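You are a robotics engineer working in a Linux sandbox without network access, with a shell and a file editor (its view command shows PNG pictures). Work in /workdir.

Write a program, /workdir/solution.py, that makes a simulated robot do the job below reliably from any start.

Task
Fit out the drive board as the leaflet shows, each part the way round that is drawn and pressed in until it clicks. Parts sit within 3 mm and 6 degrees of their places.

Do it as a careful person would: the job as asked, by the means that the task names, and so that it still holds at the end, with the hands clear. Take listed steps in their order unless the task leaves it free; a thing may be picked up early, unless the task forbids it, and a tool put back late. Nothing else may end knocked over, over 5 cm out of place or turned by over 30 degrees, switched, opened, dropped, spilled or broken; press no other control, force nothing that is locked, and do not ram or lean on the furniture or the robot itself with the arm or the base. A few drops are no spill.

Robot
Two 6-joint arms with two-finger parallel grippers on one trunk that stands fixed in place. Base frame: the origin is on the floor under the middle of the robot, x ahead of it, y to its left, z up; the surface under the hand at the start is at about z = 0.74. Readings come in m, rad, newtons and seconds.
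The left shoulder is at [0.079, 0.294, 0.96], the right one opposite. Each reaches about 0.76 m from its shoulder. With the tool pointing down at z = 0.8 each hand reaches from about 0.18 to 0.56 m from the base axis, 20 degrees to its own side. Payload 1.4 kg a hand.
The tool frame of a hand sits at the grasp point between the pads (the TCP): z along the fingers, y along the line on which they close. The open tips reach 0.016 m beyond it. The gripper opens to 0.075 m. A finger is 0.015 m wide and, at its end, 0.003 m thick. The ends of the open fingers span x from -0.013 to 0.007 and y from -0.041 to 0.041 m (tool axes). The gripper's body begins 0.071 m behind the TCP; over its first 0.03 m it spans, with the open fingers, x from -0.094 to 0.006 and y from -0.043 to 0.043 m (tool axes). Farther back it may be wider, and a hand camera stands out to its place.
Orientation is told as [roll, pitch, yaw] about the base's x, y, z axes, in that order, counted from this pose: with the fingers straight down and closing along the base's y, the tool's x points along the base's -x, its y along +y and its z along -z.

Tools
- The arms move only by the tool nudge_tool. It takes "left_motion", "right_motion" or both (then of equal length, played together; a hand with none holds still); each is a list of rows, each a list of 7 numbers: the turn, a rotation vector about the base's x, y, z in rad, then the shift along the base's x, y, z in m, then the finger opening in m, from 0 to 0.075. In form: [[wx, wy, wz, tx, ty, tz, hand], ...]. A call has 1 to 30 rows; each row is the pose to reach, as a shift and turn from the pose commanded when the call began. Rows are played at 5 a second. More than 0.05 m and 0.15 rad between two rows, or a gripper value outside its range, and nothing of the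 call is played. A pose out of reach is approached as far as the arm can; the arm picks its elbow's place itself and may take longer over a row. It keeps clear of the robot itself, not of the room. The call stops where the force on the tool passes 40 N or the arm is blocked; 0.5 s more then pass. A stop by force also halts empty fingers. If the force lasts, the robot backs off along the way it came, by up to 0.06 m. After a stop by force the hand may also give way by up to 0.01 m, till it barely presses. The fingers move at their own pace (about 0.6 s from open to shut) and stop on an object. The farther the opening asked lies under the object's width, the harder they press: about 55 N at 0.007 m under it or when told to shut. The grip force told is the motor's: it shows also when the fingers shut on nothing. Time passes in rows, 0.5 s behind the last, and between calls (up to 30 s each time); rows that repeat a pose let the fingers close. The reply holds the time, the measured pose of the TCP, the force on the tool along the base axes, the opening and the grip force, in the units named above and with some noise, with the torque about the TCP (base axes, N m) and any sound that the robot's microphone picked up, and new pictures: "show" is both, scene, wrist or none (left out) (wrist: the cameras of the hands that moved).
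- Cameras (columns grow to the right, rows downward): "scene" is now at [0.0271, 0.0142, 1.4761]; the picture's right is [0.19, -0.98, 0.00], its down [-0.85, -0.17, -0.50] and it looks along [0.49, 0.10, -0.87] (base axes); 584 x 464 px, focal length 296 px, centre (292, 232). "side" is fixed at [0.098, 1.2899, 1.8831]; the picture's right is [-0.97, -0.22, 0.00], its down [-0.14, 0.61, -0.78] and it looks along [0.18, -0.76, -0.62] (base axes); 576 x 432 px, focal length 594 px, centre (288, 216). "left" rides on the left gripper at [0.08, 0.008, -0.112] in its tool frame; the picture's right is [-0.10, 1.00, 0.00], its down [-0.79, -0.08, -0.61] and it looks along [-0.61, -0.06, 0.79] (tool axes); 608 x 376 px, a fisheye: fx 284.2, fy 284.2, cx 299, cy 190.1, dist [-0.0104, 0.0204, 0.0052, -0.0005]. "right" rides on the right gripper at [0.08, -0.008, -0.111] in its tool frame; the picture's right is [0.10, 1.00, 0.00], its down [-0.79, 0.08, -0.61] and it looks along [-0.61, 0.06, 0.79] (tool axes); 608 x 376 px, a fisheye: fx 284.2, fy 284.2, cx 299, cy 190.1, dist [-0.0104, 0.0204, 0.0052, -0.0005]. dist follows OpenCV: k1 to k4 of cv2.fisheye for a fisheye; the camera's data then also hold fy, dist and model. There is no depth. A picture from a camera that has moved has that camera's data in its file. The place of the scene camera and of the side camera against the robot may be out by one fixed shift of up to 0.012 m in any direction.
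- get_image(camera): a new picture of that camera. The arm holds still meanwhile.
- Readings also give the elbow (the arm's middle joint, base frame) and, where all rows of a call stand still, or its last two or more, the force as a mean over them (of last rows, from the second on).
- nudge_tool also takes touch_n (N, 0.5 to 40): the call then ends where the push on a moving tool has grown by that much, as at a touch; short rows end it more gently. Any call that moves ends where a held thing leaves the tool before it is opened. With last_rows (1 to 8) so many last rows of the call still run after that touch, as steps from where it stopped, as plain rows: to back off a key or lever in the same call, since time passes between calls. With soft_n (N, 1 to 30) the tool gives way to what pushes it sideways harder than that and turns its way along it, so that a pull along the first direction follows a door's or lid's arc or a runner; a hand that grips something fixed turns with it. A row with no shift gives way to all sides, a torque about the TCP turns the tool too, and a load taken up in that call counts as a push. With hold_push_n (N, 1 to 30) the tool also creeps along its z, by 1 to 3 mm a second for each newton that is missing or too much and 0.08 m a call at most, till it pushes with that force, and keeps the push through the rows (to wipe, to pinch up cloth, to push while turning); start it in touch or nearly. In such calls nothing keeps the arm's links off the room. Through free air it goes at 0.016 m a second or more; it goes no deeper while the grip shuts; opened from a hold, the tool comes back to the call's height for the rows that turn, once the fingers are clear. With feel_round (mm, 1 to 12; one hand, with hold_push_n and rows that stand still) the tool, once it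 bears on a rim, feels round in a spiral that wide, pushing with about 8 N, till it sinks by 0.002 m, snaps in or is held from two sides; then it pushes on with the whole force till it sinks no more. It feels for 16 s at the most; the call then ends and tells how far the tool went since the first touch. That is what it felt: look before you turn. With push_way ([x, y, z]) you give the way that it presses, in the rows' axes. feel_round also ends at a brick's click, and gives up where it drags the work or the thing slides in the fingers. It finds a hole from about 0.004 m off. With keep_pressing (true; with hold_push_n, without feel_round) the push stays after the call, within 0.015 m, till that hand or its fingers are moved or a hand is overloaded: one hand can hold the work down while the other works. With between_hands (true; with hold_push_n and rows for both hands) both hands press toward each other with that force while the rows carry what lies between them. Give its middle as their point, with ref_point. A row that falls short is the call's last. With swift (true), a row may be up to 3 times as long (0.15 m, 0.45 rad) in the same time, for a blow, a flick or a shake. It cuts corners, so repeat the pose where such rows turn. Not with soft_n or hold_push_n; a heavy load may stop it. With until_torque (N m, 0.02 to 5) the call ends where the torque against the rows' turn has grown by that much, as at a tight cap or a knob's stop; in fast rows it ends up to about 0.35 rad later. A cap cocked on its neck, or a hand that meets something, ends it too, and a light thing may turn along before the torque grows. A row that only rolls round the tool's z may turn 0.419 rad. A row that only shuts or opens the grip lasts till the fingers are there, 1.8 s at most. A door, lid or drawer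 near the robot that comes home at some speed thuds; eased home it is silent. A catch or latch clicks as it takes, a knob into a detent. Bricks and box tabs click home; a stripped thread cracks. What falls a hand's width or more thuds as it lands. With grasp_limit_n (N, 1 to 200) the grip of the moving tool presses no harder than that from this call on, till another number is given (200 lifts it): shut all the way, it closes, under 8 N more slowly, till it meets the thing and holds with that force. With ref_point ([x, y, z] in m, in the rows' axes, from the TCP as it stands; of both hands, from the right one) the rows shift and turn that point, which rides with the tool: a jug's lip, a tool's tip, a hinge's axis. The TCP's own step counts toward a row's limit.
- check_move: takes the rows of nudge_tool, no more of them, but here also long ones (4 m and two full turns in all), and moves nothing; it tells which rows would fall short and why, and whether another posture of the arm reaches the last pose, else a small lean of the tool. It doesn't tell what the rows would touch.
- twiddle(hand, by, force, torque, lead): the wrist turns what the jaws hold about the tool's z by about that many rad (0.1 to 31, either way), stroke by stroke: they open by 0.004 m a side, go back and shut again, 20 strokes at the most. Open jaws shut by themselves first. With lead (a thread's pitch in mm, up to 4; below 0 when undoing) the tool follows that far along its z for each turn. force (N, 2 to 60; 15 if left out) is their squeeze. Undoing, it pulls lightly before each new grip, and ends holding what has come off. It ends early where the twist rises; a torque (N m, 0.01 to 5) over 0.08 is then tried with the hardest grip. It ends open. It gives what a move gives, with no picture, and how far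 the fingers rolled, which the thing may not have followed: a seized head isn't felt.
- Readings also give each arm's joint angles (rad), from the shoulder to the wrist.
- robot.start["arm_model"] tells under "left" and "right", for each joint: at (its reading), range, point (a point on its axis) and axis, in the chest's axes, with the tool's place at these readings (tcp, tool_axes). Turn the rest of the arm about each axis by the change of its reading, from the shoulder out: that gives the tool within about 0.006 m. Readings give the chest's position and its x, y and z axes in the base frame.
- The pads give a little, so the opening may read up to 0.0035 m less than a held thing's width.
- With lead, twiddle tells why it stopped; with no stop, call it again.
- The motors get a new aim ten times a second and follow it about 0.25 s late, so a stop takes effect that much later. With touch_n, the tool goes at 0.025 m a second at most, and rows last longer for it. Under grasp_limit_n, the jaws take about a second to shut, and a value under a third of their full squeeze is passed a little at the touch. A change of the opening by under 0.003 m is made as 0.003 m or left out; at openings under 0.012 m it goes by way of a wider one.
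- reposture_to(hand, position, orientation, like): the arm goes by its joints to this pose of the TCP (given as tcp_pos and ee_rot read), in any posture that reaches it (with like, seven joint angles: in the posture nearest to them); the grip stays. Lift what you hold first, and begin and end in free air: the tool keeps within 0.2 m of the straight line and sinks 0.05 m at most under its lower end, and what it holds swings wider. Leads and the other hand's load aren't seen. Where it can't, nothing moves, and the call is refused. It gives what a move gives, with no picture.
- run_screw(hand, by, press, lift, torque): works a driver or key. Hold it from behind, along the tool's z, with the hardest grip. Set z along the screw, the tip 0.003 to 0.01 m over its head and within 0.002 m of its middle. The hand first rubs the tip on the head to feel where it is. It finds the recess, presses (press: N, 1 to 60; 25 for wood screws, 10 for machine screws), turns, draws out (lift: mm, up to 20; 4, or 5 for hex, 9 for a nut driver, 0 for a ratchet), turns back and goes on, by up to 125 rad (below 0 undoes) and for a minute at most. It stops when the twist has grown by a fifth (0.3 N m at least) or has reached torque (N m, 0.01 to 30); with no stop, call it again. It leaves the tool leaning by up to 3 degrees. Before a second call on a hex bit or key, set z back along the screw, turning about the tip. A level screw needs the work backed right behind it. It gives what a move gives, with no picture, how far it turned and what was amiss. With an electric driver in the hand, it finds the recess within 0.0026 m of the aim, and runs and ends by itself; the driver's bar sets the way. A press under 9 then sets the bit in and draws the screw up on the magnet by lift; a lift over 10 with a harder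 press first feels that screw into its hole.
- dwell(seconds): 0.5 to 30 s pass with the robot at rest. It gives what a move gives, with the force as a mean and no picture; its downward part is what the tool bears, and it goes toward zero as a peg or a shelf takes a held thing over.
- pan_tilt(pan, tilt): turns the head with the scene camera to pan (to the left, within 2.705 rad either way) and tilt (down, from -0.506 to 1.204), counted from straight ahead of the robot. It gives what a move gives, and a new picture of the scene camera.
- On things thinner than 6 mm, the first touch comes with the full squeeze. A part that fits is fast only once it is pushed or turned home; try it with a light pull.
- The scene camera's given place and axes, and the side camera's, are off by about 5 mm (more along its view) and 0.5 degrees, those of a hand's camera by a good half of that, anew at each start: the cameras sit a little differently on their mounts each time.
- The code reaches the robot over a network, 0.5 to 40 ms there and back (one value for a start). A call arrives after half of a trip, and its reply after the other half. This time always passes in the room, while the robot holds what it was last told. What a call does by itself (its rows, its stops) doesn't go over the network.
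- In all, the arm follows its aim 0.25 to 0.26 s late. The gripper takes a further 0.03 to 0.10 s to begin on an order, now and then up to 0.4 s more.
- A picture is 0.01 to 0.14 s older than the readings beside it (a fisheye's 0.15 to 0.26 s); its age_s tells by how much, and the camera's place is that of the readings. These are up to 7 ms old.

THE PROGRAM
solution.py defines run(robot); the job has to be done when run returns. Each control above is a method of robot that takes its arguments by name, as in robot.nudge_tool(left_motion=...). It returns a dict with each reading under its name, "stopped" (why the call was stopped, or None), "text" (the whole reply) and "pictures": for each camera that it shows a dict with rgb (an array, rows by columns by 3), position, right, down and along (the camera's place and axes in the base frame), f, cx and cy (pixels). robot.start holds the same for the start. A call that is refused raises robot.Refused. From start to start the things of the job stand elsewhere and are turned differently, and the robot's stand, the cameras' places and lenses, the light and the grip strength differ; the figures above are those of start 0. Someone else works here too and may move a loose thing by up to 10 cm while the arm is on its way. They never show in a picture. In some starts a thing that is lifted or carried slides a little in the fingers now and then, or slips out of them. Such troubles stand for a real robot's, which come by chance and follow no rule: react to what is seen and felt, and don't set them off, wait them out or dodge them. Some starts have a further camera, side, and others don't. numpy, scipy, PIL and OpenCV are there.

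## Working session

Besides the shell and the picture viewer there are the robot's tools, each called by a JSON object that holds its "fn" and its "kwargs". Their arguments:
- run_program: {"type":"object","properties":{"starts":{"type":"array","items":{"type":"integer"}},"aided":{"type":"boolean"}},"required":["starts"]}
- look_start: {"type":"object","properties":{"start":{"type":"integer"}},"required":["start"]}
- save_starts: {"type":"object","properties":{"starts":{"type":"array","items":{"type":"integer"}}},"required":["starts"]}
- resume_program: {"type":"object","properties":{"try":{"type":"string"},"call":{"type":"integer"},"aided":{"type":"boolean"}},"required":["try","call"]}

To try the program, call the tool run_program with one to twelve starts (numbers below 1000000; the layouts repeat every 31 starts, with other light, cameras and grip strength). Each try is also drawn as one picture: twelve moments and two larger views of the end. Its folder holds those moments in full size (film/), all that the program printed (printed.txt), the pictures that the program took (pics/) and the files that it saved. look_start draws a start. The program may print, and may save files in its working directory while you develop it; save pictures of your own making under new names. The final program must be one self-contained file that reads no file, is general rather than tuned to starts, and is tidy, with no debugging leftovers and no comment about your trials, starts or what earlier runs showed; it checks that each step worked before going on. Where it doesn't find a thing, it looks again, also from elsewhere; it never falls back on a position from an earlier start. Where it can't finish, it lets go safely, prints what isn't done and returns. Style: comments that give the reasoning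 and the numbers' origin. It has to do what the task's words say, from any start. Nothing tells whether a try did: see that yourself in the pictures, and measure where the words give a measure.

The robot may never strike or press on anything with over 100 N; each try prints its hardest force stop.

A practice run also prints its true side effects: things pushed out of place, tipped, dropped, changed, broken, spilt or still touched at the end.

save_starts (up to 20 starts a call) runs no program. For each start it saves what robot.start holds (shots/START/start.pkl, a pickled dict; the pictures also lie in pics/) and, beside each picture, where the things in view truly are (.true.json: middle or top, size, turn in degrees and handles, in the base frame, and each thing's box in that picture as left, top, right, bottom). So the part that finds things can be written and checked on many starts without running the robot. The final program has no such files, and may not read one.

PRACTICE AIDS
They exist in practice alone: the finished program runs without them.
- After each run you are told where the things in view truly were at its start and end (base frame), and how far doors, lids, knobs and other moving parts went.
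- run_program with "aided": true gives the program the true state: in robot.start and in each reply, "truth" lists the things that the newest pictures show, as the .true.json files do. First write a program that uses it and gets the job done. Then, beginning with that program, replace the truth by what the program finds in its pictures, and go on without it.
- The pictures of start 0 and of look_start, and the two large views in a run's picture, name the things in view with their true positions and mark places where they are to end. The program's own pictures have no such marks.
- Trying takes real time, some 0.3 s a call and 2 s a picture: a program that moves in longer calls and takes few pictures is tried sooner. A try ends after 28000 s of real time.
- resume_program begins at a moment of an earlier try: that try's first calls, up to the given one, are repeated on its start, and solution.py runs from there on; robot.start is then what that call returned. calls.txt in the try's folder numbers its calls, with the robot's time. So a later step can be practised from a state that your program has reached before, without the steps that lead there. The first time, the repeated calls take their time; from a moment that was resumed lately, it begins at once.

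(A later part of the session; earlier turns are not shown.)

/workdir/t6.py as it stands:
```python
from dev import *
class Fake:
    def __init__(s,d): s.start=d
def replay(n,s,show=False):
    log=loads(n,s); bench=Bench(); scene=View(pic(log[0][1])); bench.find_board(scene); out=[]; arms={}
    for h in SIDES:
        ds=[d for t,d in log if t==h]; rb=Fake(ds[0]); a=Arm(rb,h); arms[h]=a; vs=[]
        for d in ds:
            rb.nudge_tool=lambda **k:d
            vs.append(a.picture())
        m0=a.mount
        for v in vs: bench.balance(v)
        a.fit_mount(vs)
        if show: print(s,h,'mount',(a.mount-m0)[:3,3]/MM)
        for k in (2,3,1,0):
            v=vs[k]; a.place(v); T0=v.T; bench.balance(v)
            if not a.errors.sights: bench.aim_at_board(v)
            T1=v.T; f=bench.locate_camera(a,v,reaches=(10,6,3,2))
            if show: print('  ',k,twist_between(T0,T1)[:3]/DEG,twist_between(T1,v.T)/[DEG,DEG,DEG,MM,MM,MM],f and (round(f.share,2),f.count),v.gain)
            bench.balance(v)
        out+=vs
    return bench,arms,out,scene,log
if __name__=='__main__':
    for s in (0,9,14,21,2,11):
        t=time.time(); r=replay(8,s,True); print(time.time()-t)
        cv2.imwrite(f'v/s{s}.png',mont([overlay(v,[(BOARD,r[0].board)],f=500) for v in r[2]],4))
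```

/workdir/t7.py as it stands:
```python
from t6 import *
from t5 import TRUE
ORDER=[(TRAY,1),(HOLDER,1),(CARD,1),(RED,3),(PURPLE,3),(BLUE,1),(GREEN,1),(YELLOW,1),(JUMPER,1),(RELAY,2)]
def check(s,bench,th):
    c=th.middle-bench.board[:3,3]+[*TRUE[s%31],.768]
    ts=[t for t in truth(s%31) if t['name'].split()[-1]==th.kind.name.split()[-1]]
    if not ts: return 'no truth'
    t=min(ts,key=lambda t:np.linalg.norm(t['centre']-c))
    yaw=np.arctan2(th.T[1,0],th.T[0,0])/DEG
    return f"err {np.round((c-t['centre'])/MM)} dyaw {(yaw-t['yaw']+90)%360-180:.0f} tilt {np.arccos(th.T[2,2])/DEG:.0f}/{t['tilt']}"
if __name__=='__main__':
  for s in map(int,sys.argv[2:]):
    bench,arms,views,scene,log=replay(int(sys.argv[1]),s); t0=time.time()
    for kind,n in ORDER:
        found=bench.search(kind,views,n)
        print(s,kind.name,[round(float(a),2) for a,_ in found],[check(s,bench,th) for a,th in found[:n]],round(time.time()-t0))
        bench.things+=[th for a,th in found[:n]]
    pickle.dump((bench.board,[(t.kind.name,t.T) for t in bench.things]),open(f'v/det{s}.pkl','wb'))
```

```bash
cd /workdir && cat src/g_bench.py && cat ex5.py && cat rec.py dev.py build.sh
```

```text
# ---------------------------------------------------------------- what is where

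# The robot's own mounting slab and the feet of its arms, in the base frame.
ROBOT = Shape([box((-70, 175), 930, (740, 880), "grey", edges=False)]
              + [box((0, 125), about(y, 120), (880, 1050), "grey", edges=False) for y in (-300, 300)])
# The work area about the board, in its frame. Beside it stand the tools of other jobs, up to 0.1 m tall.
AREA = np.array([(-0.245, -0.43, 0), (0.26, -0.43, 0), (0.26, 0.37, 0), (-0.245, 0.37, 0)])
NEIGHBOURS = Shape([box((-140, 400), ys, (-28, 72), "grey", edges=False) for ys in ((-800, -455), (425, 800))])
MAT = Shape([box((-240, 150), (-440, 280), (-29, -28), "mat", edges=False)])
BENCH_TOP = Shape([box((-255, 230), (-440, 390), (-29, -28), "mat", edges=False)])
CONVINCING = 0.0
LEAFLET_SLOPE = np.tan(60 * DEG)


class Thing:
    def __init__(self, kind, T):
        self.kind, self.T, self.seat = kind, T, None

    @property
    def middle(self):
        return carry(self.T, self.kind.middle)


def bench_grid(xs, ys):
    return np.stack(np.broadcast_arrays(xs[:, None], ys[None], BENCH), -1)


class Bench:
    """The robot's knowledge of the work place. All poses are in one frame, which is tied to the board once found."""

    def __init__(self):
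        self.board, self.things, self.leaflets = None, [], Shape([box(1, 1, 1, "white")])

    def scene(self, *without):
        return [(BOARD, self.board)] + [(t.kind.shape, t.T) for t in self.things if t not in without]

    def relief(self, *without):
        fixed = [(ROBOT, np.eye(4))]
        if self.board is not None:
            fixed += [(NEIGHBOURS, self.board), (self.leaflets, np.eye(4))] + self.scene(*without)
        return Relief(fixed)

    def find_board(self, view):
        """The board's place to about 0.02 m, from the head's camera. Most of the bench ahead is mat."""
        ahead = bench_grid(np.arange(0.3, 0.65, 0.01), np.arange(-0.4, 0.3, 0.01)).reshape(-1, 3)
        view.rgb = view.raw * np.float32(PALETTE[MAT_FACE] / usual_colour(view.sample(view.project(ahead), view.raw)))
        T = pose(p=(0.5, 0, BENCH + BOARD_HEIGHT))
        for reach, turns in ((0.25, [0]), (0.04, range(-9, 10, 3))):
            patch = Patch(view, T[:3, 3], 0.17, reach, size=45)
            mean, _, T = max((patch.slide(BOARD, twisted(T, np.r_[EZ * a * DEG, 0, 0, 0])) for a in turns),
                             key=lambda match: match[1])
        self.board = T
        return mean

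    def balance(self, view):
        """Scale the picture's colours so that the mat, and the board where it fills the view, look as usual."""
        height, width = view.raw.shape[:2]
        uv = np.stack(np.meshgrid(np.arange(5, width, 9), np.arange(5, height, 9)), -1).reshape(-1, 2)
        uv = uv[view.shows(uv, 25)]
        faces = faces_of(cast(view.with_hand(self.scene() + [(MAT, self.board)]), view.T[:3, 3], view.rays(uv)))
        colours = view.raw[uv[:, 1], uv[:, 0]]
        on_mat, on_board = faces == MAT_FACE, faces == PCB_FACE
        if on_mat.sum() > 40:
            gain = PALETTE[MAT_FACE] / usual_colour(colours[on_mat])
        elif on_board.sum() > 40:
            gain = view.gain * PALETTE[PCB_FACE, 1] / np.median(colours[on_board, 1] * view.gain[1])
        else:
            gain = view.gain
        view.gain = gain
        view.rgb = view.raw * np.float32(gain)

    def aim_at_board(self, view):
        """Turn a camera whose direction is some degrees off till the board is where the picture shows it."""
        for reach in (0.07, 0.015):
            patch = Patch(view, self.board[:3, 3], 0.17, reach, size=50)
            sight = unit(self.board[:3, 3] - view.T[:3, 3])
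            rolls = [turn(sight * a * reach / 0.07 * DEG) for a in range(-8, 9, 2)]
            found = [(patch.best(BOARD, pose(R @ self.board[:3, :3], self.board[:3, 3])), R) for R in rolls]
            (_, _, pixel), roll = max(found, key=lambda pair: pair[0][1])
            view.T = pose(roll.T @ turn(np.cross(view.rays(pixel)[0], sight)) @ view.T[:3, :3], view.T[:3, 3])

    def locate_camera(self, arm, view, others=(), reaches=(4, 2)):
        """Fit the board in a hand's picture. That gives the camera's true pose, which the arm learns from."""
        tool = view.T @ inverse(arm.mount)
        lever = np.eye(6)
        lever[3:, :3] = np.cross(self.board[:3, 3] - tool[:3, 3], np.eye(3))
        doubt = 4 * lever @ arm.errors.doubt(view.reading) @ lever.T
        loose = [(t.kind.shape, t.T) for t in self.things] + list(others)
        fit = fit_edges([view], BOARD, self.board, np.linalg.inv(doubt), loose, reaches)
        if fit.share > 0.2 and fit.share * fit.count > 40:
            view.T = self.board @ inverse(fit.T) @ view.T
            covariance = np.linalg.inv(lever.T @ fit.information @ lever + stiffness(30, 100))
            arm.errors.learn(view.reading, view.T @ inverse(arm.mount), covariance)
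            arm.local = twist_between(arm.errors.true(view.reading), view.T @ inverse(arm.mount))
            return fit
        return None

    def spots(self, view, kind, *without):
        """Points on the bench or the board where a picture shows a kind's colour unexplained, with their strength."""
        height, width = view.raw.shape[:2]
        uv = np.stack(np.meshgrid(np.arange(0, width, 2), np.arange(0, height, 2)), -1)
        scene = self.scene(*without)
        key = (id(view.T), len(scene))
        if view.backdrop[0] != key:
            rays = view.rays(uv)
            hits = cast(view.with_hand([(BENCH_TOP, self.board)] + scene), view.T[:3, 3], rays)
            view.backdrop = key, rays, hits
        _, rays, hits = view.backdrop
        tones, faces = tone(view.rgb[::2, ::2]), faces_of(hits).reshape(uv.shape[:2])
        usable = view.shows(uv) & ((hits[1] >= 0) & (hits[1] <= len(scene))).reshape(uv.shape[:2])
        face = 2 * MATERIALS.index(kind.colour)
        own = np.maximum(likeness(tones, face), likeness(tones, face + 1))
        other = np.maximum.reduce([likeness(tones, f) for f in (MAT_FACE, MAT_SHADE, np.maximum(faces, 0))])
        blur = 0.007 * view.f[0] / 2 / max(1.2 * (view.T[2, 3] - BENCH), 0.15)
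        strength = cv2.GaussianBlur(np.float32(usable * own / (own + 3 * other + 0.2)), (0, 0), blur)
        peaks = (strength == cv2.dilate(strength, np.ones((7, 7)))) & (strength > 0.08) & usable
        return [(strength.flat[k], view.T[:3, 3] + rays[k] * (hits[0][k] + 0.008 / min(rays[k, 2], -0.3)))
                for k in np.flatnonzero(peaks)]

    def visible_share(self, view, point, radius, others):
        ring = point + radius * np.array([(0, 0, 0.3), (1, 0, 0), (-1, 0, 0), (0, 1, 0), (0, -1, 0)])
        to = ring - view.T[:3, 3]
        depth = cast(view.with_hand(others), view.T[:3, 3], unit(to))[0]
        return (view.shows(view.project(ring), 5) & (depth > np.linalg.norm(to, axis=1) - radius)).mean()

    def best_views(self, views, point, radius, others, count):
        worth = [self.visible_share(v, point, radius, others) ** 3 / np.linalg.norm(v.T[:3, 3] - point) for v in views]
        return [views[k] for k in np.argsort(worth)[::-1][:count] if worth[k] > 0.3 * max(worth)]

    def examine(self, kind, point, views, *without, reach=0.02):
        """The likeliest pose of a thing of that kind near a point, and how well it explains the pictures (0 to 1)."""
        others = self.scene(*without)
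        views = self.best_views(views, point + 0.005 * EZ, 0.6 * min(kind.radius, 0.04), others, 3)
        if not views:
            return 0, None
        floor = BENCH + (BOARD_HEIGHT if self.over_board(point) else 0) + kind.raised
        guesses = []
        for rest, tip in kind.distinct_rests:
            middle = carry(rest, kind.middle)
            patch = Patch(views[0], np.r_[point[:2], floor + middle[2]], kind.radius, reach, others)
            for heading in np.arange(0, 360, 15) * DEG:
                T = pose(turn(EZ * heading), np.r_[point[:2], floor]) @ shifted(rest, -middle * [1, 1, 0])
                guesses.append(patch.slide(kind.shape, T)[1:])
        guesses.sort(key=lambda guess: -guess[0])
        found = []
        for _, T in guesses[:6]:
            T = fit_part(views, kind, T, stiffness((0.5, 0.5, 8), (4, 4, 0.7)), others, (6, 3)).T
            found.append((agreement(views, kind, T, others), T))
        return max(found, key=lambda pair: pair[0])

    def over_board(self, point):
        return (np.abs(carry(inverse(self.board), point)[:2]) < (0.092, 0.125)).all()

    def search(self, kind, views, count, *without):
        """Up to that many things of a kind that the pictures show and that are not known yet, the clearest first."""
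        spots = sorted((spot for view in views for spot in self.spots(view, kind, *without)), key=lambda spot: -spot[0])
        known = [t for t in self.things if t not in without and t.kind.colour == kind.colour]
        tried, found = [], []
        for _, point in spots:
            near = [np.linalg.norm((point - t.middle)[:2]) < 0.8 * t.kind.radius for t in known + [t for _, t in found]]
            if any(near) or any(np.linalg.norm((point - p)[:2]) < 0.018 for p in tried):
                continue
            tried.append(point)
            score, T = self.examine(kind, point, views, *without, reach=max(0.02, 0.9 * kind.radius))
            if score > CONVINCING:
                found.append((score, Thing(kind, T)))
                found.sort(key=lambda pair: -pair[0])
                found = [(a, t) for k, (a, t) in enumerate(found)
                         if all(np.linalg.norm(t.middle - u.middle) > 0.8 * kind.radius for u in known + [u for _, u in found[:k]])]
            if len(tried) >= count + 3:
                break
        found.sort(key=lambda pair: -pair[0])
        return found


def fit_part(views, kind, T, prior, others, reaches):
    """fit_edges with the prior taken about the part's middle and not about its origin."""
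    lever = np.eye(6)
    lever[3:, :3] = np.cross(T[:3, :3] @ kind.middle, np.eye(3))
    return fit_edges(views, kind.shape, T, lever.T @ prior @ lever, others, reaches)


def agreement(views, kind, T, others):
    """How well a pose explains the pictures, by its colours and by its edges."""
    colours, edges = [], []
    for view in views:
        colours.append(Patch(view, carry(T, kind.middle), kind.radius, MM, others).best(kind.shape, T)[0])
        found = Edges(view, kind.shape, T, others, 2)
        edges.append(found.match(T, 1.0)[1][~found.crease])
    return 0.2 * np.mean(colours) + np.hstack(edges).sum() / max(len(np.hstack(edges)), 20)


ORDER=[(TRAY,1),(HOLDER,1),(CARD,1),(RED,3),(PURPLE,3),(BLUE,1),(GREEN,1),(YELLOW,1),(JUMPER,1),(RELAY,2)]
STAGE=np.array([(-.215,-.3,0),(.0,-.3,0),(.0,.27,0),(-.215,.27,0)])
U=np.array([DEG]*3+[MM]*3)
np.set_printoptions(precision=1,suppress=True,linewidth=200)
class Job:
    def __init__(self,robot):
        self.robot,self.bench=robot,Bench(); self.arms=[Arm(robot,n) for n in SIDES]
    def survey(self):
        bench=self.bench; R=bench.relief()
        for a in self.arms: travel(a,parking(a.side),R)
        d=self.robot.pan_tilt(pan=0.0,tilt=1.0); bench.find_board(View(d['pictures']['scene'])); R=bench.relief(); views=[]
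        for a in self.arms:
            s=a.side; vs=[]
            for (x,y),dist,head,lean in (((-.16,.22),.3,20,0),((.07,.17),.3,-15,0),((-.13,.03),.3,0,0),((-.02,.06),.27,-85,10)):
                p=carry(bench.board,(x,s*y,-BOARD_HEIGHT))
                travel(a,viewpoints(a,p,dist,R,s*head*DEG,lean*DEG)[0],R); vs.append(a.picture())
            travel(a,parking(s),R)
            for v in vs: bench.balance(v)
            a.fit_mount(vs)
            for k in (2,3,1,0):
                v=vs[k]; a.local=np.zeros(6); a.place(v); bench.balance(v)
                if not a.errors.sights: bench.aim_at_board(v)
                bench.locate_camera(a,v,reaches=(10,6,3,2)); bench.balance(v)
            a.gain=vs[2].gain; views+=vs; a.local=np.zeros(6)
        for kind,n in ORDER:
            found=bench.search(kind,views,n); bench.things+=[th for _,th in found[:n]]
            if kind is CARD: bench.things.append(Thing(STAND,found[0][1].T@pose(p=-EZ*.008)))
    def look(self,arm,tag=''):
        view=arm.picture(); T0=arm.T
        if arm.load: view.hand=view.hand+[(arm.load.kind.shape,inverse(arm.hold@arm.mount))]
        self.bench.balance(view); f=self.bench.locate_camera(arm,view,reaches=(8,4,2))
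        txt=f'{tag} cam {twist_between(T0,arm.T)/U} {f and (round(float(f.share),2),f.count)}'
        if arm.load:
            view.hand=view.hand[:-1]; T=arm.T@inverse(arm.hold)
            g=fit_part([view],arm.load.kind,T,stiffness((.7,3,.7),(1.5,.4,1.5),arm.T),self.bench.scene(),(6,3,2))
            arm.hold=inverse(g.T)@arm.T; txt+=f' held {twist_between(T,g.T)/U} {g.share:.2f} {g.count}'
        note('look',tag,arm.name,view.T,arm.mount,view.gain,arm.load and (arm.load.kind.name,arm.T@inverse(arm.hold)),self.bench.board)
        self.txt=txt
        return view
    def refit(self,arm,thing,tag):
        view=self.look(arm,tag); T=thing.T
        g=fit_part([view],thing.kind,T,stiffness((.5,.5,4),(3,3,.5)),self.bench.scene(thing),(8,4,2)); thing.T=g.T
        print(self.txt,'part',twist_between(T,g.T)/U,round(g.share,2),g.count); note('part',thing.kind.name,g.T)
    def pick(self,arm,thing,hold,width):
        travel(arm,shifted(thing.T@hold,HOVER*EZ),self.bench.relief(),jaws=width+.012)
        self.refit(arm,thing,'hover')
        arm.go(shifted(thing.T@hold,.012*EZ),step=.015); self.refit(arm,thing,'near')
        arm.go(thing.T@hold,step=.01,within=.001)
        print('miss',twist_between(arm.T,thing.T@hold)/U)
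        arm.wait(3,jaws=0); print('width',width,arm.opening,arm.reply[arm.name+'_grip_force'],arm.force)
        self.bench.things.remove(thing); arm.load=thing; arm.hold=inverse(thing.T)@arm.T
        arm.hold=shifted(arm.hold,arm.hold[:3,1]*((hold[:3,3]-arm.hold[:3,3])@hold[:3,1])); 
        arm.shift(np.r_[0,0,0,0,0,.036],step=.008)
        self.look(arm,'lifted'); print(self.txt)
    def carry_to(self,arm,T):
        travel(arm,T@arm.hold,self.bench.relief(),load=carry(inverse(arm.hold),surface_points(arm.load.kind.shape.solids,10)))
    def release(self,arm,width):
        thing=arm.load; thing.T=arm.T@inverse(arm.hold)
        arm.wait(2,jaws=width+.008); arm.load=None; self.bench.things.append(thing)
        arm.go(shifted(arm.T,HOVER*EZ),step=.015)
    def insert(self,arm,goal,seat,offset):
        self.carry_to(arm,shifted(goal,EZ*(seat.depth+.03))); self.look(arm,'over'); print(self.txt)
        for off in (offset,np.zeros(6)):
            G=twisted(goal,np.array(off)*U)
            for h in (.01,.003,.003):
                arm.go(shifted(G,EZ*(seat.depth+h))@arm.hold,step=.01,within=.0006); self.look(arm,f'h{h}')
            print(self.txt[self.txt.index('held'):],'off',twist_between(goal,arm.T@inverse(arm.hold))/U)
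            arm.wait(3); f0=arm.force; z0=arm.reading[2,3]; heard=None; tr=[]
            for k in range(1,13):
                arm.shift(np.r_[0,0,0,0,0,-.003],rest=2); heard=arm.reply.get('heard'); F=arm.force-f0; stop=arm.reply['stopped']
                tr.append(f'{(arm.reading[2,3]-z0)/MM:.1f}/{F[2]:.0f}')
                if F[2]>30 or stop or heard: break
            self.look(arm,'push'); print('  ',' '.join(tr),heard,stop,F,self.txt[self.txt.index('held'):],twist_between(goal,arm.T@inverse(arm.hold))/U)
            arm.shift(np.r_[0,0,0,0,0,k*.003+arm.reading[2,3]-z0 if heard else k*.003+.003],step=.005,rest=2); print('relieved',arm.force-f0)
            if heard: return True
        return False
    def fit(self,seat,offset):
        bench=self.bench; print('=====',seat.name,seat.kind.name,offset)
        thing=[t for t in bench.things if t.kind is seat.kind and t.seat is None][0]
        R=bench.relief(thing); P=Plan(self.arms,seat.kind,bench.board@seat.T,R,R.free_spots(carry(bench.board,STAGE),5))
        for k in range(3):
            cost,arm,h=P.pick(thing.T); print('plan',cost,arm.name,P.holds.width[h])
            if cost==np.inf: return
            for a in self.arms:
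                if a is not arm and gap(a.T,parking(a.side))[0]>.03: travel(a,parking(a.side),bench.relief())
            w=P.holds.width[h]; self.pick(arm,thing,P.holds.T[h],w)
            D,final=P.destination(arm,arm.hold,w)
            if final:
                ok=self.insert(arm,D,seat,offset); self.release(arm,w); thing.seat=seat; self.refit(arm,thing,'after'); print('END',ok,twist_between(D,thing.T)/U); return
            self.carry_to(arm,shifted(D,.03*EZ)); self.look(arm,'stage'); print(self.txt)
            arm.go(D@arm.hold,step=.01,within=.001); self.release(arm,w); self.refit(arm,thing,'set')
def run(robot):
    try:
        job=Job(Recorder(robot)); job.survey()
        Z=(0,0,0,0,0,0)
        X=lambda v:(0,0,0,v,0,0); Y=lambda v:(0,0,0,0,v,0); A=lambda v:(0,0,v,0,0,0)
        O=[[X(1),X(1),X(2),X(3),Y(1.5),Y(3),A(5),Z,Y(1),Y(2),Z,Y(1.5),Z],[X(2),X(-1.5),Y(-2),A(-8),X(-2),Y(-1),(4,0,0,0,0,0),X(1.5),Y(-1.5),Z,X(1.5),Y(-1),Y(1.5)]]
        for seat,off in zip(SEATS,O[int(job.bench.board[1,3]<-.015)]):
            try: job.fit(seat,off)
            except Trouble as e: print(repr(e),[a.reply['text'][-300:] for a in job.arms]); break
    finally: dump()
import pickle,time
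LOG=[]
def note(*a):
    LOG.append(('note',a))
class Recorder:
    def __init__(s,r): s.r=r; s.Refused=r.Refused; s.start=r.start; LOG.append(('start',{},r.start))
    def __getattr__(s,n):
        f=getattr(s.r,n)
        def g(**k):
            d=f(**k); LOG.append((n,k,d)); return d
        return g
def dump(): pickle.dump(LOG,open('log.pkl','wb'))
import os
os.environ['OMP_NUM_THREADS']=os.environ['OPENBLAS_NUM_THREADS']='1'
import glob,pickle,time,sys
for _f in sorted(glob.glob('/workdir/src/*.py')): exec(compile(open(_f).read(),_f,'exec'))
from mont import mont
from truths import truth
np.set_printoptions(precision=2,suppress=True,linewidth=200)
def load(n,name='log.pkl'): return pickle.load(open(glob.glob(f'/workdir/runs/{n:03d}_*/{name}')[0],'rb'))
def pic(d): return list(d['pictures'].values())[0]
def overlay(view,items,others=(),f=3,box=None,pad=14,gamma=.75):
    im=(255*(np.clip(view.rgb,0,255)/255)**gamma).astype(np.uint8)[...,::-1]
    Es=[Edges(view,s,T,others,2) for s,T in items]
    if box is None:
        uv=np.vstack([view.project(carry(T,s.corners)) for s,T in items]); box=(*(uv.min(0)-pad),*(uv.max(0)+pad))
    x0,y0,x1,y1=[int(v) for v in np.clip(box,0,[im.shape[1]-8,im.shape[0]-8,im.shape[1],im.shape[0]])]
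    x1=max(x1,x0+8); y1=max(y1,y0+8)
    if f>20: f=f/max(x1-x0,y1-y0)
    im=cv2.resize(np.ascontiguousarray(im[y0:y1,x0:x1]),None,fx=f,fy=f,interpolation=cv2.INTER_CUBIC)
    for E,(s,T) in zip(Es,items):
        if not len(E.uv): continue
        w=E.match(T,1.)[1]
        for u,a in zip(E.uv,w):
            q=((u-[x0,y0]+.5)*f-.5)
            cv2.circle(im,(int(q[0]*8),int(q[1]*8)),8,(255,255,0) if a>.3 else (255,0,255),-1,cv2.LINE_AA,3)
    return im
R0=np.diag([-1.,1,-1])
def tool(d,h): return pose(Rotation.from_euler('xyz',d[h+'_ee_rot']).as_matrix()@R0,d[h+'_tcp_pos'])
def start(s): return pickle.load(open(f'/workdir/shots/{s}/start.pkl','rb'))
MOUNT0={'left':pose(Rotation.from_matrix([[-0.0975, -0.7867, -0.6096], [0.9952, -0.077, -0.0599], [0.0002, -0.6125, 0.7905]]).as_matrix(),[.0801,.00785,-.1111]),'right':pose(Rotation.from_matrix([[0.0974, -0.7868, -0.6095], [0.9952, 0.0771, 0.0595], [0.0002, -0.6124, 0.7905]]).as_matrix(),[.0801,-.00785,-.1107])}
def mount_of(ds,h):
    vs=[View(d['pictures'][h],MOUNT0[h]) for d in ds]
    f=fit_edges(vs,both_fingers(.075),np.eye(4),stiffness(.05,3),(),(12,6,3))
    return inverse(f.T)@MOUNT0[h]
def hview(d,h,M,T=None):
    v=View(d['pictures'][h],T); v.hand=seen_hand(inverse(M),d[h+'_width']); return v
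def loads(n,s,name='log.pkl'): return pickle.load(open(f'/workdir/runs/{n:03d}_start{s}/{name}','rb'))
KINDS={k.name:k for k in (TRAY,HOLDER,CARD,RED,PURPLE,BLUE,GREEN,YELLOW,JUMPER,RELAY,STAND)}
U=np.array([DEG]*3+[MM]*3)
def looks(n,s):
    L=loads(n,s); out=[]
    for i,e in enumerate(L):
        if e[0]=='note' and e[1][0]=='look':
            _,tag,h,T,M,gain,held,B=e[1]; d=[x for x in L[:i] if x[0]!='note'][-1][2]
            v=View(d['pictures'][h],T,gain); v.hand=seen_hand(inverse(M),d[h+'_width']); v.tag,v.h,v.held,v.B,v.d,v.M,v.i=tag,h,held,B,d,M,i; out.append(v)
    return out
#!/bin/sh
cd /workdir; cat src/*.py "$@" > solution.py; python3 -m py_compile solution.py
```

View /workdir/start0/pics/000_side.png

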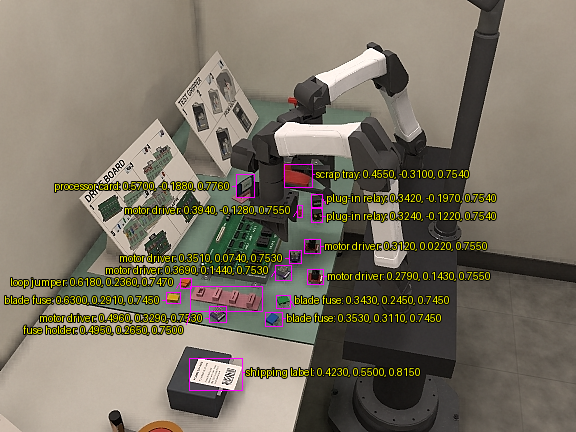

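```bash
cd /workdir && ls runs runs/010_start17 | head -50; cat t9.py; cat t5.py | head -30; cat truths.py; cat mont.py
```

```text
runs:
003_start5
004_start17
005_start17
006_start17
007_start17
008_start0
008_start11
008_start14
008_start2
008_start21
008_start9
009_start17
010_start17
010_start4

runs/010_start17:
calls.txt
film
film.png
log.pkl
pics
printed.txt
solution.py
from t7 import *
STAGE=np.array([(-.215,-.3,0),(.0,-.3,0),(.0,.27,0),(-.215,.27,0)])
def desc(T,hold):
    t=T@hold; return f"lean {np.arccos(-t[2,2])/DEG*np.sign(-t[2,0]):.0f} head {np.arctan2(-t[0,1],t[1,1])/DEG:.0f}"
for k in (CARD,RED,PURPLE,BLUE,RELAY,JUMPER):
    t0=time.time(); H=holds_of(k); t1=time.time(); P=H.passing; print(k.name,len(H.T),len(H.takers),round(t1-t0,1),round(time.time()-t1,1),np.isfinite(P).any(1).sum(),P.min())
for s in map(int,sys.argv[1:]):
    B,th=pickle.load(open(f'v/det{s}.pkl','rb')); bench=Bench(); bench.board=B; bench.things=[Thing(KINDS[n],T) for n,T in th]
    card=[t for t in bench.things if t.kind is CARD][0]; bench.things.append(Thing(STAND,card.T@pose(p=-EZ*.008)))
    arms=[Arm(Fake(start(s)),h) for h in SIDES]; arms[0].other,arms[1].other=arms[::-1]
    for seat in SEATS:
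        t0=time.time(); c=[t for t in bench.things if t.kind is seat.kind and t.seat is None][0]; txt=''
        R=bench.relief(c); P=Plan(arms,seat.kind,B@seat.T,R,R.free_spots(carry(B,STAGE),4)); T=c.T
        for k in range(4):
            cost,arm,h=P.pick(T)
            if cost==np.inf: txt+=' NONE'; break
            arm.hold=P.holds.T[h]; arm.load=c
            txt+=f' | {cost:.1f} {arm.name} w{P.holds.width[h]*1000:.0f} c{P.holds.cost[h]:.1f} {desc(T,arm.hold)}'
            a,G=P.seat_pose(arm,h); tk=P.takers(arm,h); b=tk[0][0] if tk else np.inf; d,D=P.stage_pose(arm,h) if P.stages is not None else (np.inf,None)
            if a<=min(b,d): txt+=f' seat {desc(G,arm.hold)}'; break
            if b<=d:
                H=P.holds.T[tk[0][1]]; M=meeting_pose(arm,H,R); o=arm.other; o.hold=H
                txt+=f' pass {M is not None and (np.round(carry(M,c.kind.middle),2).tolist(),desc(M,arm.hold),desc(M,H))} w{P.holds.width[tk[0][1]]*1000:.0f} seat {desc(P.seat_pose(o,tk[0][1])[1],H)}'; break
            txt+=' stage'; T=D
        print(s,seat.kind.name,txt,round(time.time()-t0))
        c.T=B@seat.T; c.seat=seat
from dev import *
TRUE={0:(.502,.06),1:(.552,.01),2:(.502,.11),3:(.552,-.04),4:(.452,-.04),5:(.552,.01),6:(.502,.01),7:(.502,.06),8:(.552,.01),9:(.602,-.04),10:(.502,.06),11:(.602,-.04),12:(.502,.01),13:(.552,-.04),14:(.452,.01),15:(.502,.06),16:(.552,.06),17:(.452,.01),18:(.452,-.04),19:(.502,.01),20:(.452,.01),21:(.502,-.04),22:(.552,.01),23:(.502,.11),24:(.502,.01),25:(.552,-.04),26:(.552,-.04),27:(.552,-.04),28:(.502,.01),29:(.452,-.04),30:(.502,.06)}
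def find_board(view):
    g=np.stack(np.meshgrid(np.arange(.3,.65,.01),np.arange(-.4,.3,.01),[BENCH]),-1).reshape(-1,3)
    view.rgb=view.raw*np.float32(PALETTE[0]/usual_colour(view.sample(view.project(g),view.raw)))
    B=pose(p=[.5,0,BENCH+BOARD_HEIGHT])
    for reach,yaws in ((.25,[0]),(.04,np.arange(-6,7,3))):
        P=Patch(view,B[:3,3],.17,reach,size=45)
        m,s,B=max((P.slide(BOARD,twisted(B,[0,0,y*DEG,0,0,0])) for y in yaws),key=lambda r:r[1])
    return m,B
if __name__=='__main__':
  for s in range(31):
    v=View(start(s)['pictures']['scene']); t=time.time(); m,B=find_board(v)
    print(s,round(m,2),(B[:2,3]-TRUE[s])/MM,round(turn_vector(B)[2]/DEG),round(time.time()-t,1))
import json,glob,pickle,numpy as np
def truth(s):
    T={}
    for f in glob.glob(f'shots/{s}/pics/*.true.json'):
        for t in json.load(open(f))['things']:
            T[(t['name'],tuple(t.get('centre',t.get('top',[0]))))]=t
    return list(T.values())
import cv2, numpy as np, sys
def mont(ims, cols, labels=None):
    h=max(i.shape[0] for i in ims); w=max(i.shape[1] for i in ims)
    rows=(len(ims)+cols-1)//cols
    M=np.zeros((rows*h,cols*w,3),np.uint8)
    for k,i in enumerate(ims):
        if i.ndim==2: i=cv2.cvtColor(i,cv2.COLOR_GRAY2BGR)
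        i=i.copy()
        if labels is not None: cv2.putText(i,str(labels[k]),(4,16),0,0.55,(0,255,255),2)
        M[(k//cols)*h:(k//cols)*h+i.shape[0],(k%cols)*w:(k%cols)*w+i.shape[1]]=i
    return M
```

```bash
cd /workdir && cat t7.py | head -60; cat t12.py; sed -n 1,60p runs/010_start4/printed.txt | cut -c1-220
```

```text
from t6 import *
from t5 import TRUE
ORDER=[(TRAY,1),(HOLDER,1),(CARD,1),(RED,3),(PURPLE,3),(BLUE,1),(GREEN,1),(YELLOW,1),(JUMPER,1),(RELAY,2)]
def check(s,bench,th):
    c=th.middle-bench.board[:3,3]+[*TRUE[s%31],.768]
    ts=[t for t in truth(s%31) if t['name'].split()[-1]==th.kind.name.split()[-1]]
    if not ts: return 'no truth'
    t=min(ts,key=lambda t:np.linalg.norm(t['centre']-c))
    yaw=np.arctan2(th.T[1,0],th.T[0,0])/DEG
    return f"err {np.round((c-t['centre'])/MM)} dyaw {(yaw-t['yaw']+90)%360-180:.0f} tilt {np.arccos(th.T[2,2])/DEG:.0f}/{t['tilt']}"
if __name__=='__main__':
  for s in map(int,sys.argv[2:]):
    bench,arms,views,scene,log=replay(int(sys.argv[1]),s); t0=time.time()
    for kind,n in ORDER:
        found=bench.search(kind,views,n)
        print(s,kind.name,[round(float(a),2) for a,_ in found],[check(s,bench,th) for a,th in found[:n]],round(time.time()-t0))
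        bench.things+=[th for a,th in found[:n]]
    pickle.dump((bench.board,[(t.kind.name,t.T) for t in bench.things]),open(f'v/det{s}.pkl','wb'))
from dev import *
from t5 import TRUE
print(truth(11)[:3])
# lowest feasible height of the closed tips over a point, any orientation
tips,rest=hand_points(0.)
Rs=np.array([turn(EZ*h*DEG)@turn(-EY*l*DEG)@DOWN@turn(EZ*r*DEG) for h in range(-50,51,5) for l in range(10,70,2) for r in range(-130,131,10)])
prm=np.array([(h,l,r) for h in range(-50,51,5) for l in range(10,70,2) for r in range(-130,131,10)])
low=np.array([ (tips@R.T)[(tips@R.T)[:,2].argmin()] for R in Rs])
for s in range(31):
    B=pose(p=[*TRUE[s],.768]); Rf=Relief([(BOARD,B)])
    for t in truth(s):
        n=t['name'].split()[-1]; c=np.array(t['centre'])
        if n not in('fuse','relay','jumper','card','driver'): continue
        r=[np.linalg.norm((c-shoulder(k))[:2]) for k in(1,-1)]; side=(1,-1)[np.argmin(r)]
        if min(r)<.6: continue
        top=2*c[2]-BENCH
        res=[]
        for off,z in ((-.008,top),(0,top),(.02,BENCH+.005)):
            p=np.r_[c[:2]+off*unit((c-shoulder(side))[:2]),z]
            T=np.tile(np.eye(4),(len(Rs),1,1)); T[:,:3,:3]=Rs; T[:,:3,3]=p-low
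            q=joints_for(side,T); ok=np.minimum(q-LOWEST-[0,0,.2,0,0,0],HIGHEST-q).min(1)>0
            idx=np.flatnonzero(ok)
            if not len(idx): res.append(None); continue
            P=np.float32(rest)@np.float32(T[idx,:3,:3]).transpose(0,2,1)+np.float32(T[idx,None,:3,3]); room=Rf.room(P,3)
            P=np.float32(tips)@np.float32(T[idx,:3,:3]).transpose(0,2,1)+np.float32(T[idx,None,:3,3]); room=np.where(Rf.room(P,1)>0,room,-.1)
            k=room.argmax(); res.append((round(float(room[k]*1000)),*prm[idx[k]].tolist()))
        print(s,n,np.round(c[:2]-TRUE[s],3),'r',round(min(r),3),res)
===== CPU processor card (0, 0, 0, 2, 0, 0)
plan 0.6439801202969212 right 0.0118
hover cam [0. 0. 0. 0. 0. 0.] None part [ 0.  -0.1 -0.6 -1.5 -1.3 -0. ] 0.37 207
near cam [0. 0. 0. 0. 0. 0.] None part [ 0.  -0.1 -0.   0.2 -0.4 -0. ] 0.37 224
miss [-0.2  0.   0.1  0.2  0.7 -0.3]
width 0.0118 0.011 57.2 [-2.1  0.5  0.4]
lifted cam [0. 0. 0. 0. 0. 0.] None held [-0.2 -0.2 -0.4  0.1  0.3 -1.1] 0.23 186
over cam [ 0.2  0.1  0.3 -0.4 -0.3 -0.3] (0.4, 696) held [-0.3 -0.2 -0.   0.2 -0.1 -0.4] 0.25 197
held [-0.1  0.  -0.   0.  -0.2 -0.2] 0.24 204 off [-0.2 -0.1 -0.4  3.1 -0.3 13. ]
   -1.9/1 -5.0/2 -5.5/6 -5.9/8 -6.3/12 -7.2/14 -8.2/16 -8.9/18 -9.4/21 -10.0/22 -10.4/24 -19.1/13 None None [-2.2 -4.3 13.2] held [-5.1  0.1 -0.1  0.  -3.8  0.1] 0.32 188 [-0.3 -0.  -0.3  7.3  8.2 -2.5]
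relieved [ 0.1 -0.2 -2.8]
held [-0.  -0.1  0.   0.  -0.1  0.2] 0.29 191 off [ 0.1 -0.1  0.3  0.2  0.1 11.6]
   -1.6/2 -4.5/3 -6.2/4 -7.0/6 -7.6/8 -8.3/10 -9.1/13 -10.1/15 -11.0/18 -11.7/21 -12.1/22 -13.0/25 None None [ -2.2 -12.   24.8] held [-0.8 -0.  -0.   0.1 -0.4 -0.7] 0.29 193 [ 2.6  1.1  0.1  0.2  1.2 -0.6]
relieved [  6.5   4.7 -12.3]
after cam [-0.2  0.1  0.3 -2.9  2.7 -4. ] (0.38, 878) part [ 0.   0.   0.4 -4.1  0.7 -0. ] 0.32 138
END False [-1.4 -0.5  0.4  0.1 -2.8  8. ]
===== axis 3 red driver (0, 0, 0, -1.5, 0, 0)
plan 0.3834923808202996 left 0.02
hover cam [ 0.1  0.2 -0.1  1.4  0.2 -2.2] (0.61, 706) part [ 0.   0.1  0.5  0.4 -0.9 -0.7] 0.74 319
near cam [-0.  -0.1 -0.  -0.  -0.7 -0. ] (0.61, 632) part [ 0.1  0.1 -0.3  0.1 -0.8 -0.5] 0.73 345
miss [ 0.1 -0.2 -0.2 -0.1 -0.1 -0. ]
width 0.02 0.019 56.9 [ 0.3 -0.7 -0.2]
lifted cam [ 0.   0.1  0.1 -0.   0.8 -0.7] (0.63, 751) held [ 0.3  0.1  0.3 -0.1 -0.1  0.3] 0.70 274
over cam [ 0.2 -0.1  0.2  0.2  2.5 -0.6] (0.52, 676) held [-0.8 -0.1 -0.1  0.  -0.1  0. ] 0.51 274
held [-0.  -0.  -0.  -0.  -0.2 -0.2] 0.44 267 off [-0.   0.1  0.1 -2.7 -1.3  8.5]
   -2.5/1 -3.6/4 -4.4/8 -4.9/13 -5.7/15 -6.5/17 -7.2/21 -7.9/24 -9.0/27 -10.6/29 -13.5/31 None None [ 2.2 -1.2 30.7] held [-0.2  0.1  0.  -0.   0.3  0.5] 0.46 273 [-0.2  1.1  0.1 -4.2 -2.1  2.8]
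relieved [ 2.2 -1.7 -1.5]
held [-0.3  0.   0.1 -0.  -0.   0.1] 0.44 262 off [-0.2  0.   0.  -0.5 -0.3  9.4]
   -2.3/3 -3.6/5 -5.3/7 -6.6/10 -7.5/13 -8.1/16 -8.9/18 -13.1/17 snap None [ 1.7 -1.  16.5] held [-0.2 -0.4  0.   0.2 -0.6 -0.7] 0.44 255 [-0.8 -0.8  0.1  0.2 -1.  -0.7]
relieved [-5.2  4.4  2.8]
after cam [ 0.1  0.1 -0.  -1.1 -0.  -3.4] (0.52, 705) part [ 0.1  0.3 -0.1 -1.1  1.1 -0.7] 0.5 271
END True [-0.8 -0.4  0.1  0.1  0.4  1.3]
===== axis 2 red driver (0, 0, 0, 0, -2, 0)
plan 0.32978004323505716 left 0.02
hover cam [ 0.   0.1 -0.1 -0.1 -0.3 -0.1] (0.55, 81) part [ 0.   0.   0.2  0.9 -1.1 -0.1] 0.68 345
near cam [0. 0. 0. 0. 0. 0.] None part [-0.   0.1  0.1 -0.5 -1.5 -0.5] 0.64 269
miss [-0.2 -0.1 -0.1 -0.  -0.3  0.1]
width 0.02 0.019 56.5 [-0.7  0.2  0.1]
lifted cam [0. 0. 0. 0. 0. 0.] None held [-0.4 -0.1  0.   0.3 -0.7 -0.2] 0.65 264
over cam [ 0.1 -0.1 -0.  -1.1 -0.9 -0.1] (0.47, 776) held [ 0.6 -0.2  0.1  0.1  0.4  0.3] 0.52 239
held [ 0.  -0.   0.   0.  -0.  -0.1] 0.47 235 off [-0.  -0.1  0.1  0.1 -0.6  7.9]
   -1.1/3 -2.6/5 -4.3/7 -5.5/10 -6.3/12 -7.4/14 -10.8/12 snap None [-6.6  4.  12.1] held [ 0.2 -0.  -0.1  0.  -0.2 -0.4] 0.47 225 [ 0.4 -0.3 -0.   0.1 -0.3 -0.6]
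relieved [-3.2  1.6  2.4]
after cam [ 0.1  0.   0.1 -0.1  0.6 -3. ] (0.47, 744) part [ 0.1  0.3  0.   0.1  1.1 -0.2] 0.52 278
END True [ 0.4 -0.  -0.1 -0.   0.5  1.1]
===== axis 1 red driver (0, 0, -8, 0, 0, 0)
plan 1.5005489316048402 left 0.02
hover cam [0. 0. 0. 0. 0. 0.] None part [ 0.2  0.5  0.3  0.6 -1.9  0.7] 0.54 304
near cam [0. 0. 0. 0. 0. 0.] None part [-0.1  0.2  0.5  1.9  0.1  0.6] 0.53 245
miss [ 0.4 -0.2  0.  -0.2  0.6 -0.5]
width 0.02 0.0192 57.2 [ 2.2 -5.3  0.3]
lifted cam [0. 0. 0. 0. 0. 0.] None held [-0.6  0.1  0.5 -0.1 -0.7  1.8] 0.52 225
over cam [ 0.  -0.2  0.  -0.1 -1.4  0.2] (0.5, 570) held [0.5 0.  0.1 0.1 0.2 0.2] 0.54 197
held [ 0.8 -0.1 -0.   0.   0.3  0. ] 0.52 196 off [ 0.6 -0.2 -7.8  0.8 -0.9  9.2]
   -2.2/3 -3.8/4 -5.1/8 -5.6/10 -6.4/13 -7.1/17 -8.0/20 -8.9/24 -10.5/26 -11.7/29 -13.5/30 -16.5/31 None None [-4.  -1.9 30.6] held [ 0.2  0.  -0.  -0.1 -0.  -0.2] 0.38 102 [ 2.4  0.2 -7.2 -3.5  3.6 -6.8]
relieved [ 2.2 -2.8 -2.3]
held [-0.6 -0.1  0.1  0.1 -0.2  0. ] 0.50 202 off [-0.5 -0.   0.1 -0.1  0.7  8.2]
   -1.9/2 -3.3/5 -4.2/7 -5.6/11 -6.1/14 -6.9/18 -11.5/14 snap None [-2.  -0.6 13.9] held [-1.9 -0.1 -0.1  0.  -0.5 -0. ] 0.49 215 [-2.5 -0.5  0.  -0.  -0.7 -0.6]
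relieved [-9.5  4.7  0. ]
after cam [ 0.3  0.1  0.2  0.1  1.4 -2.6] (0.48, 594) part [ 0.2  0.3 -0.6 -0.8  1.2 -0.5] 0.47 299
```

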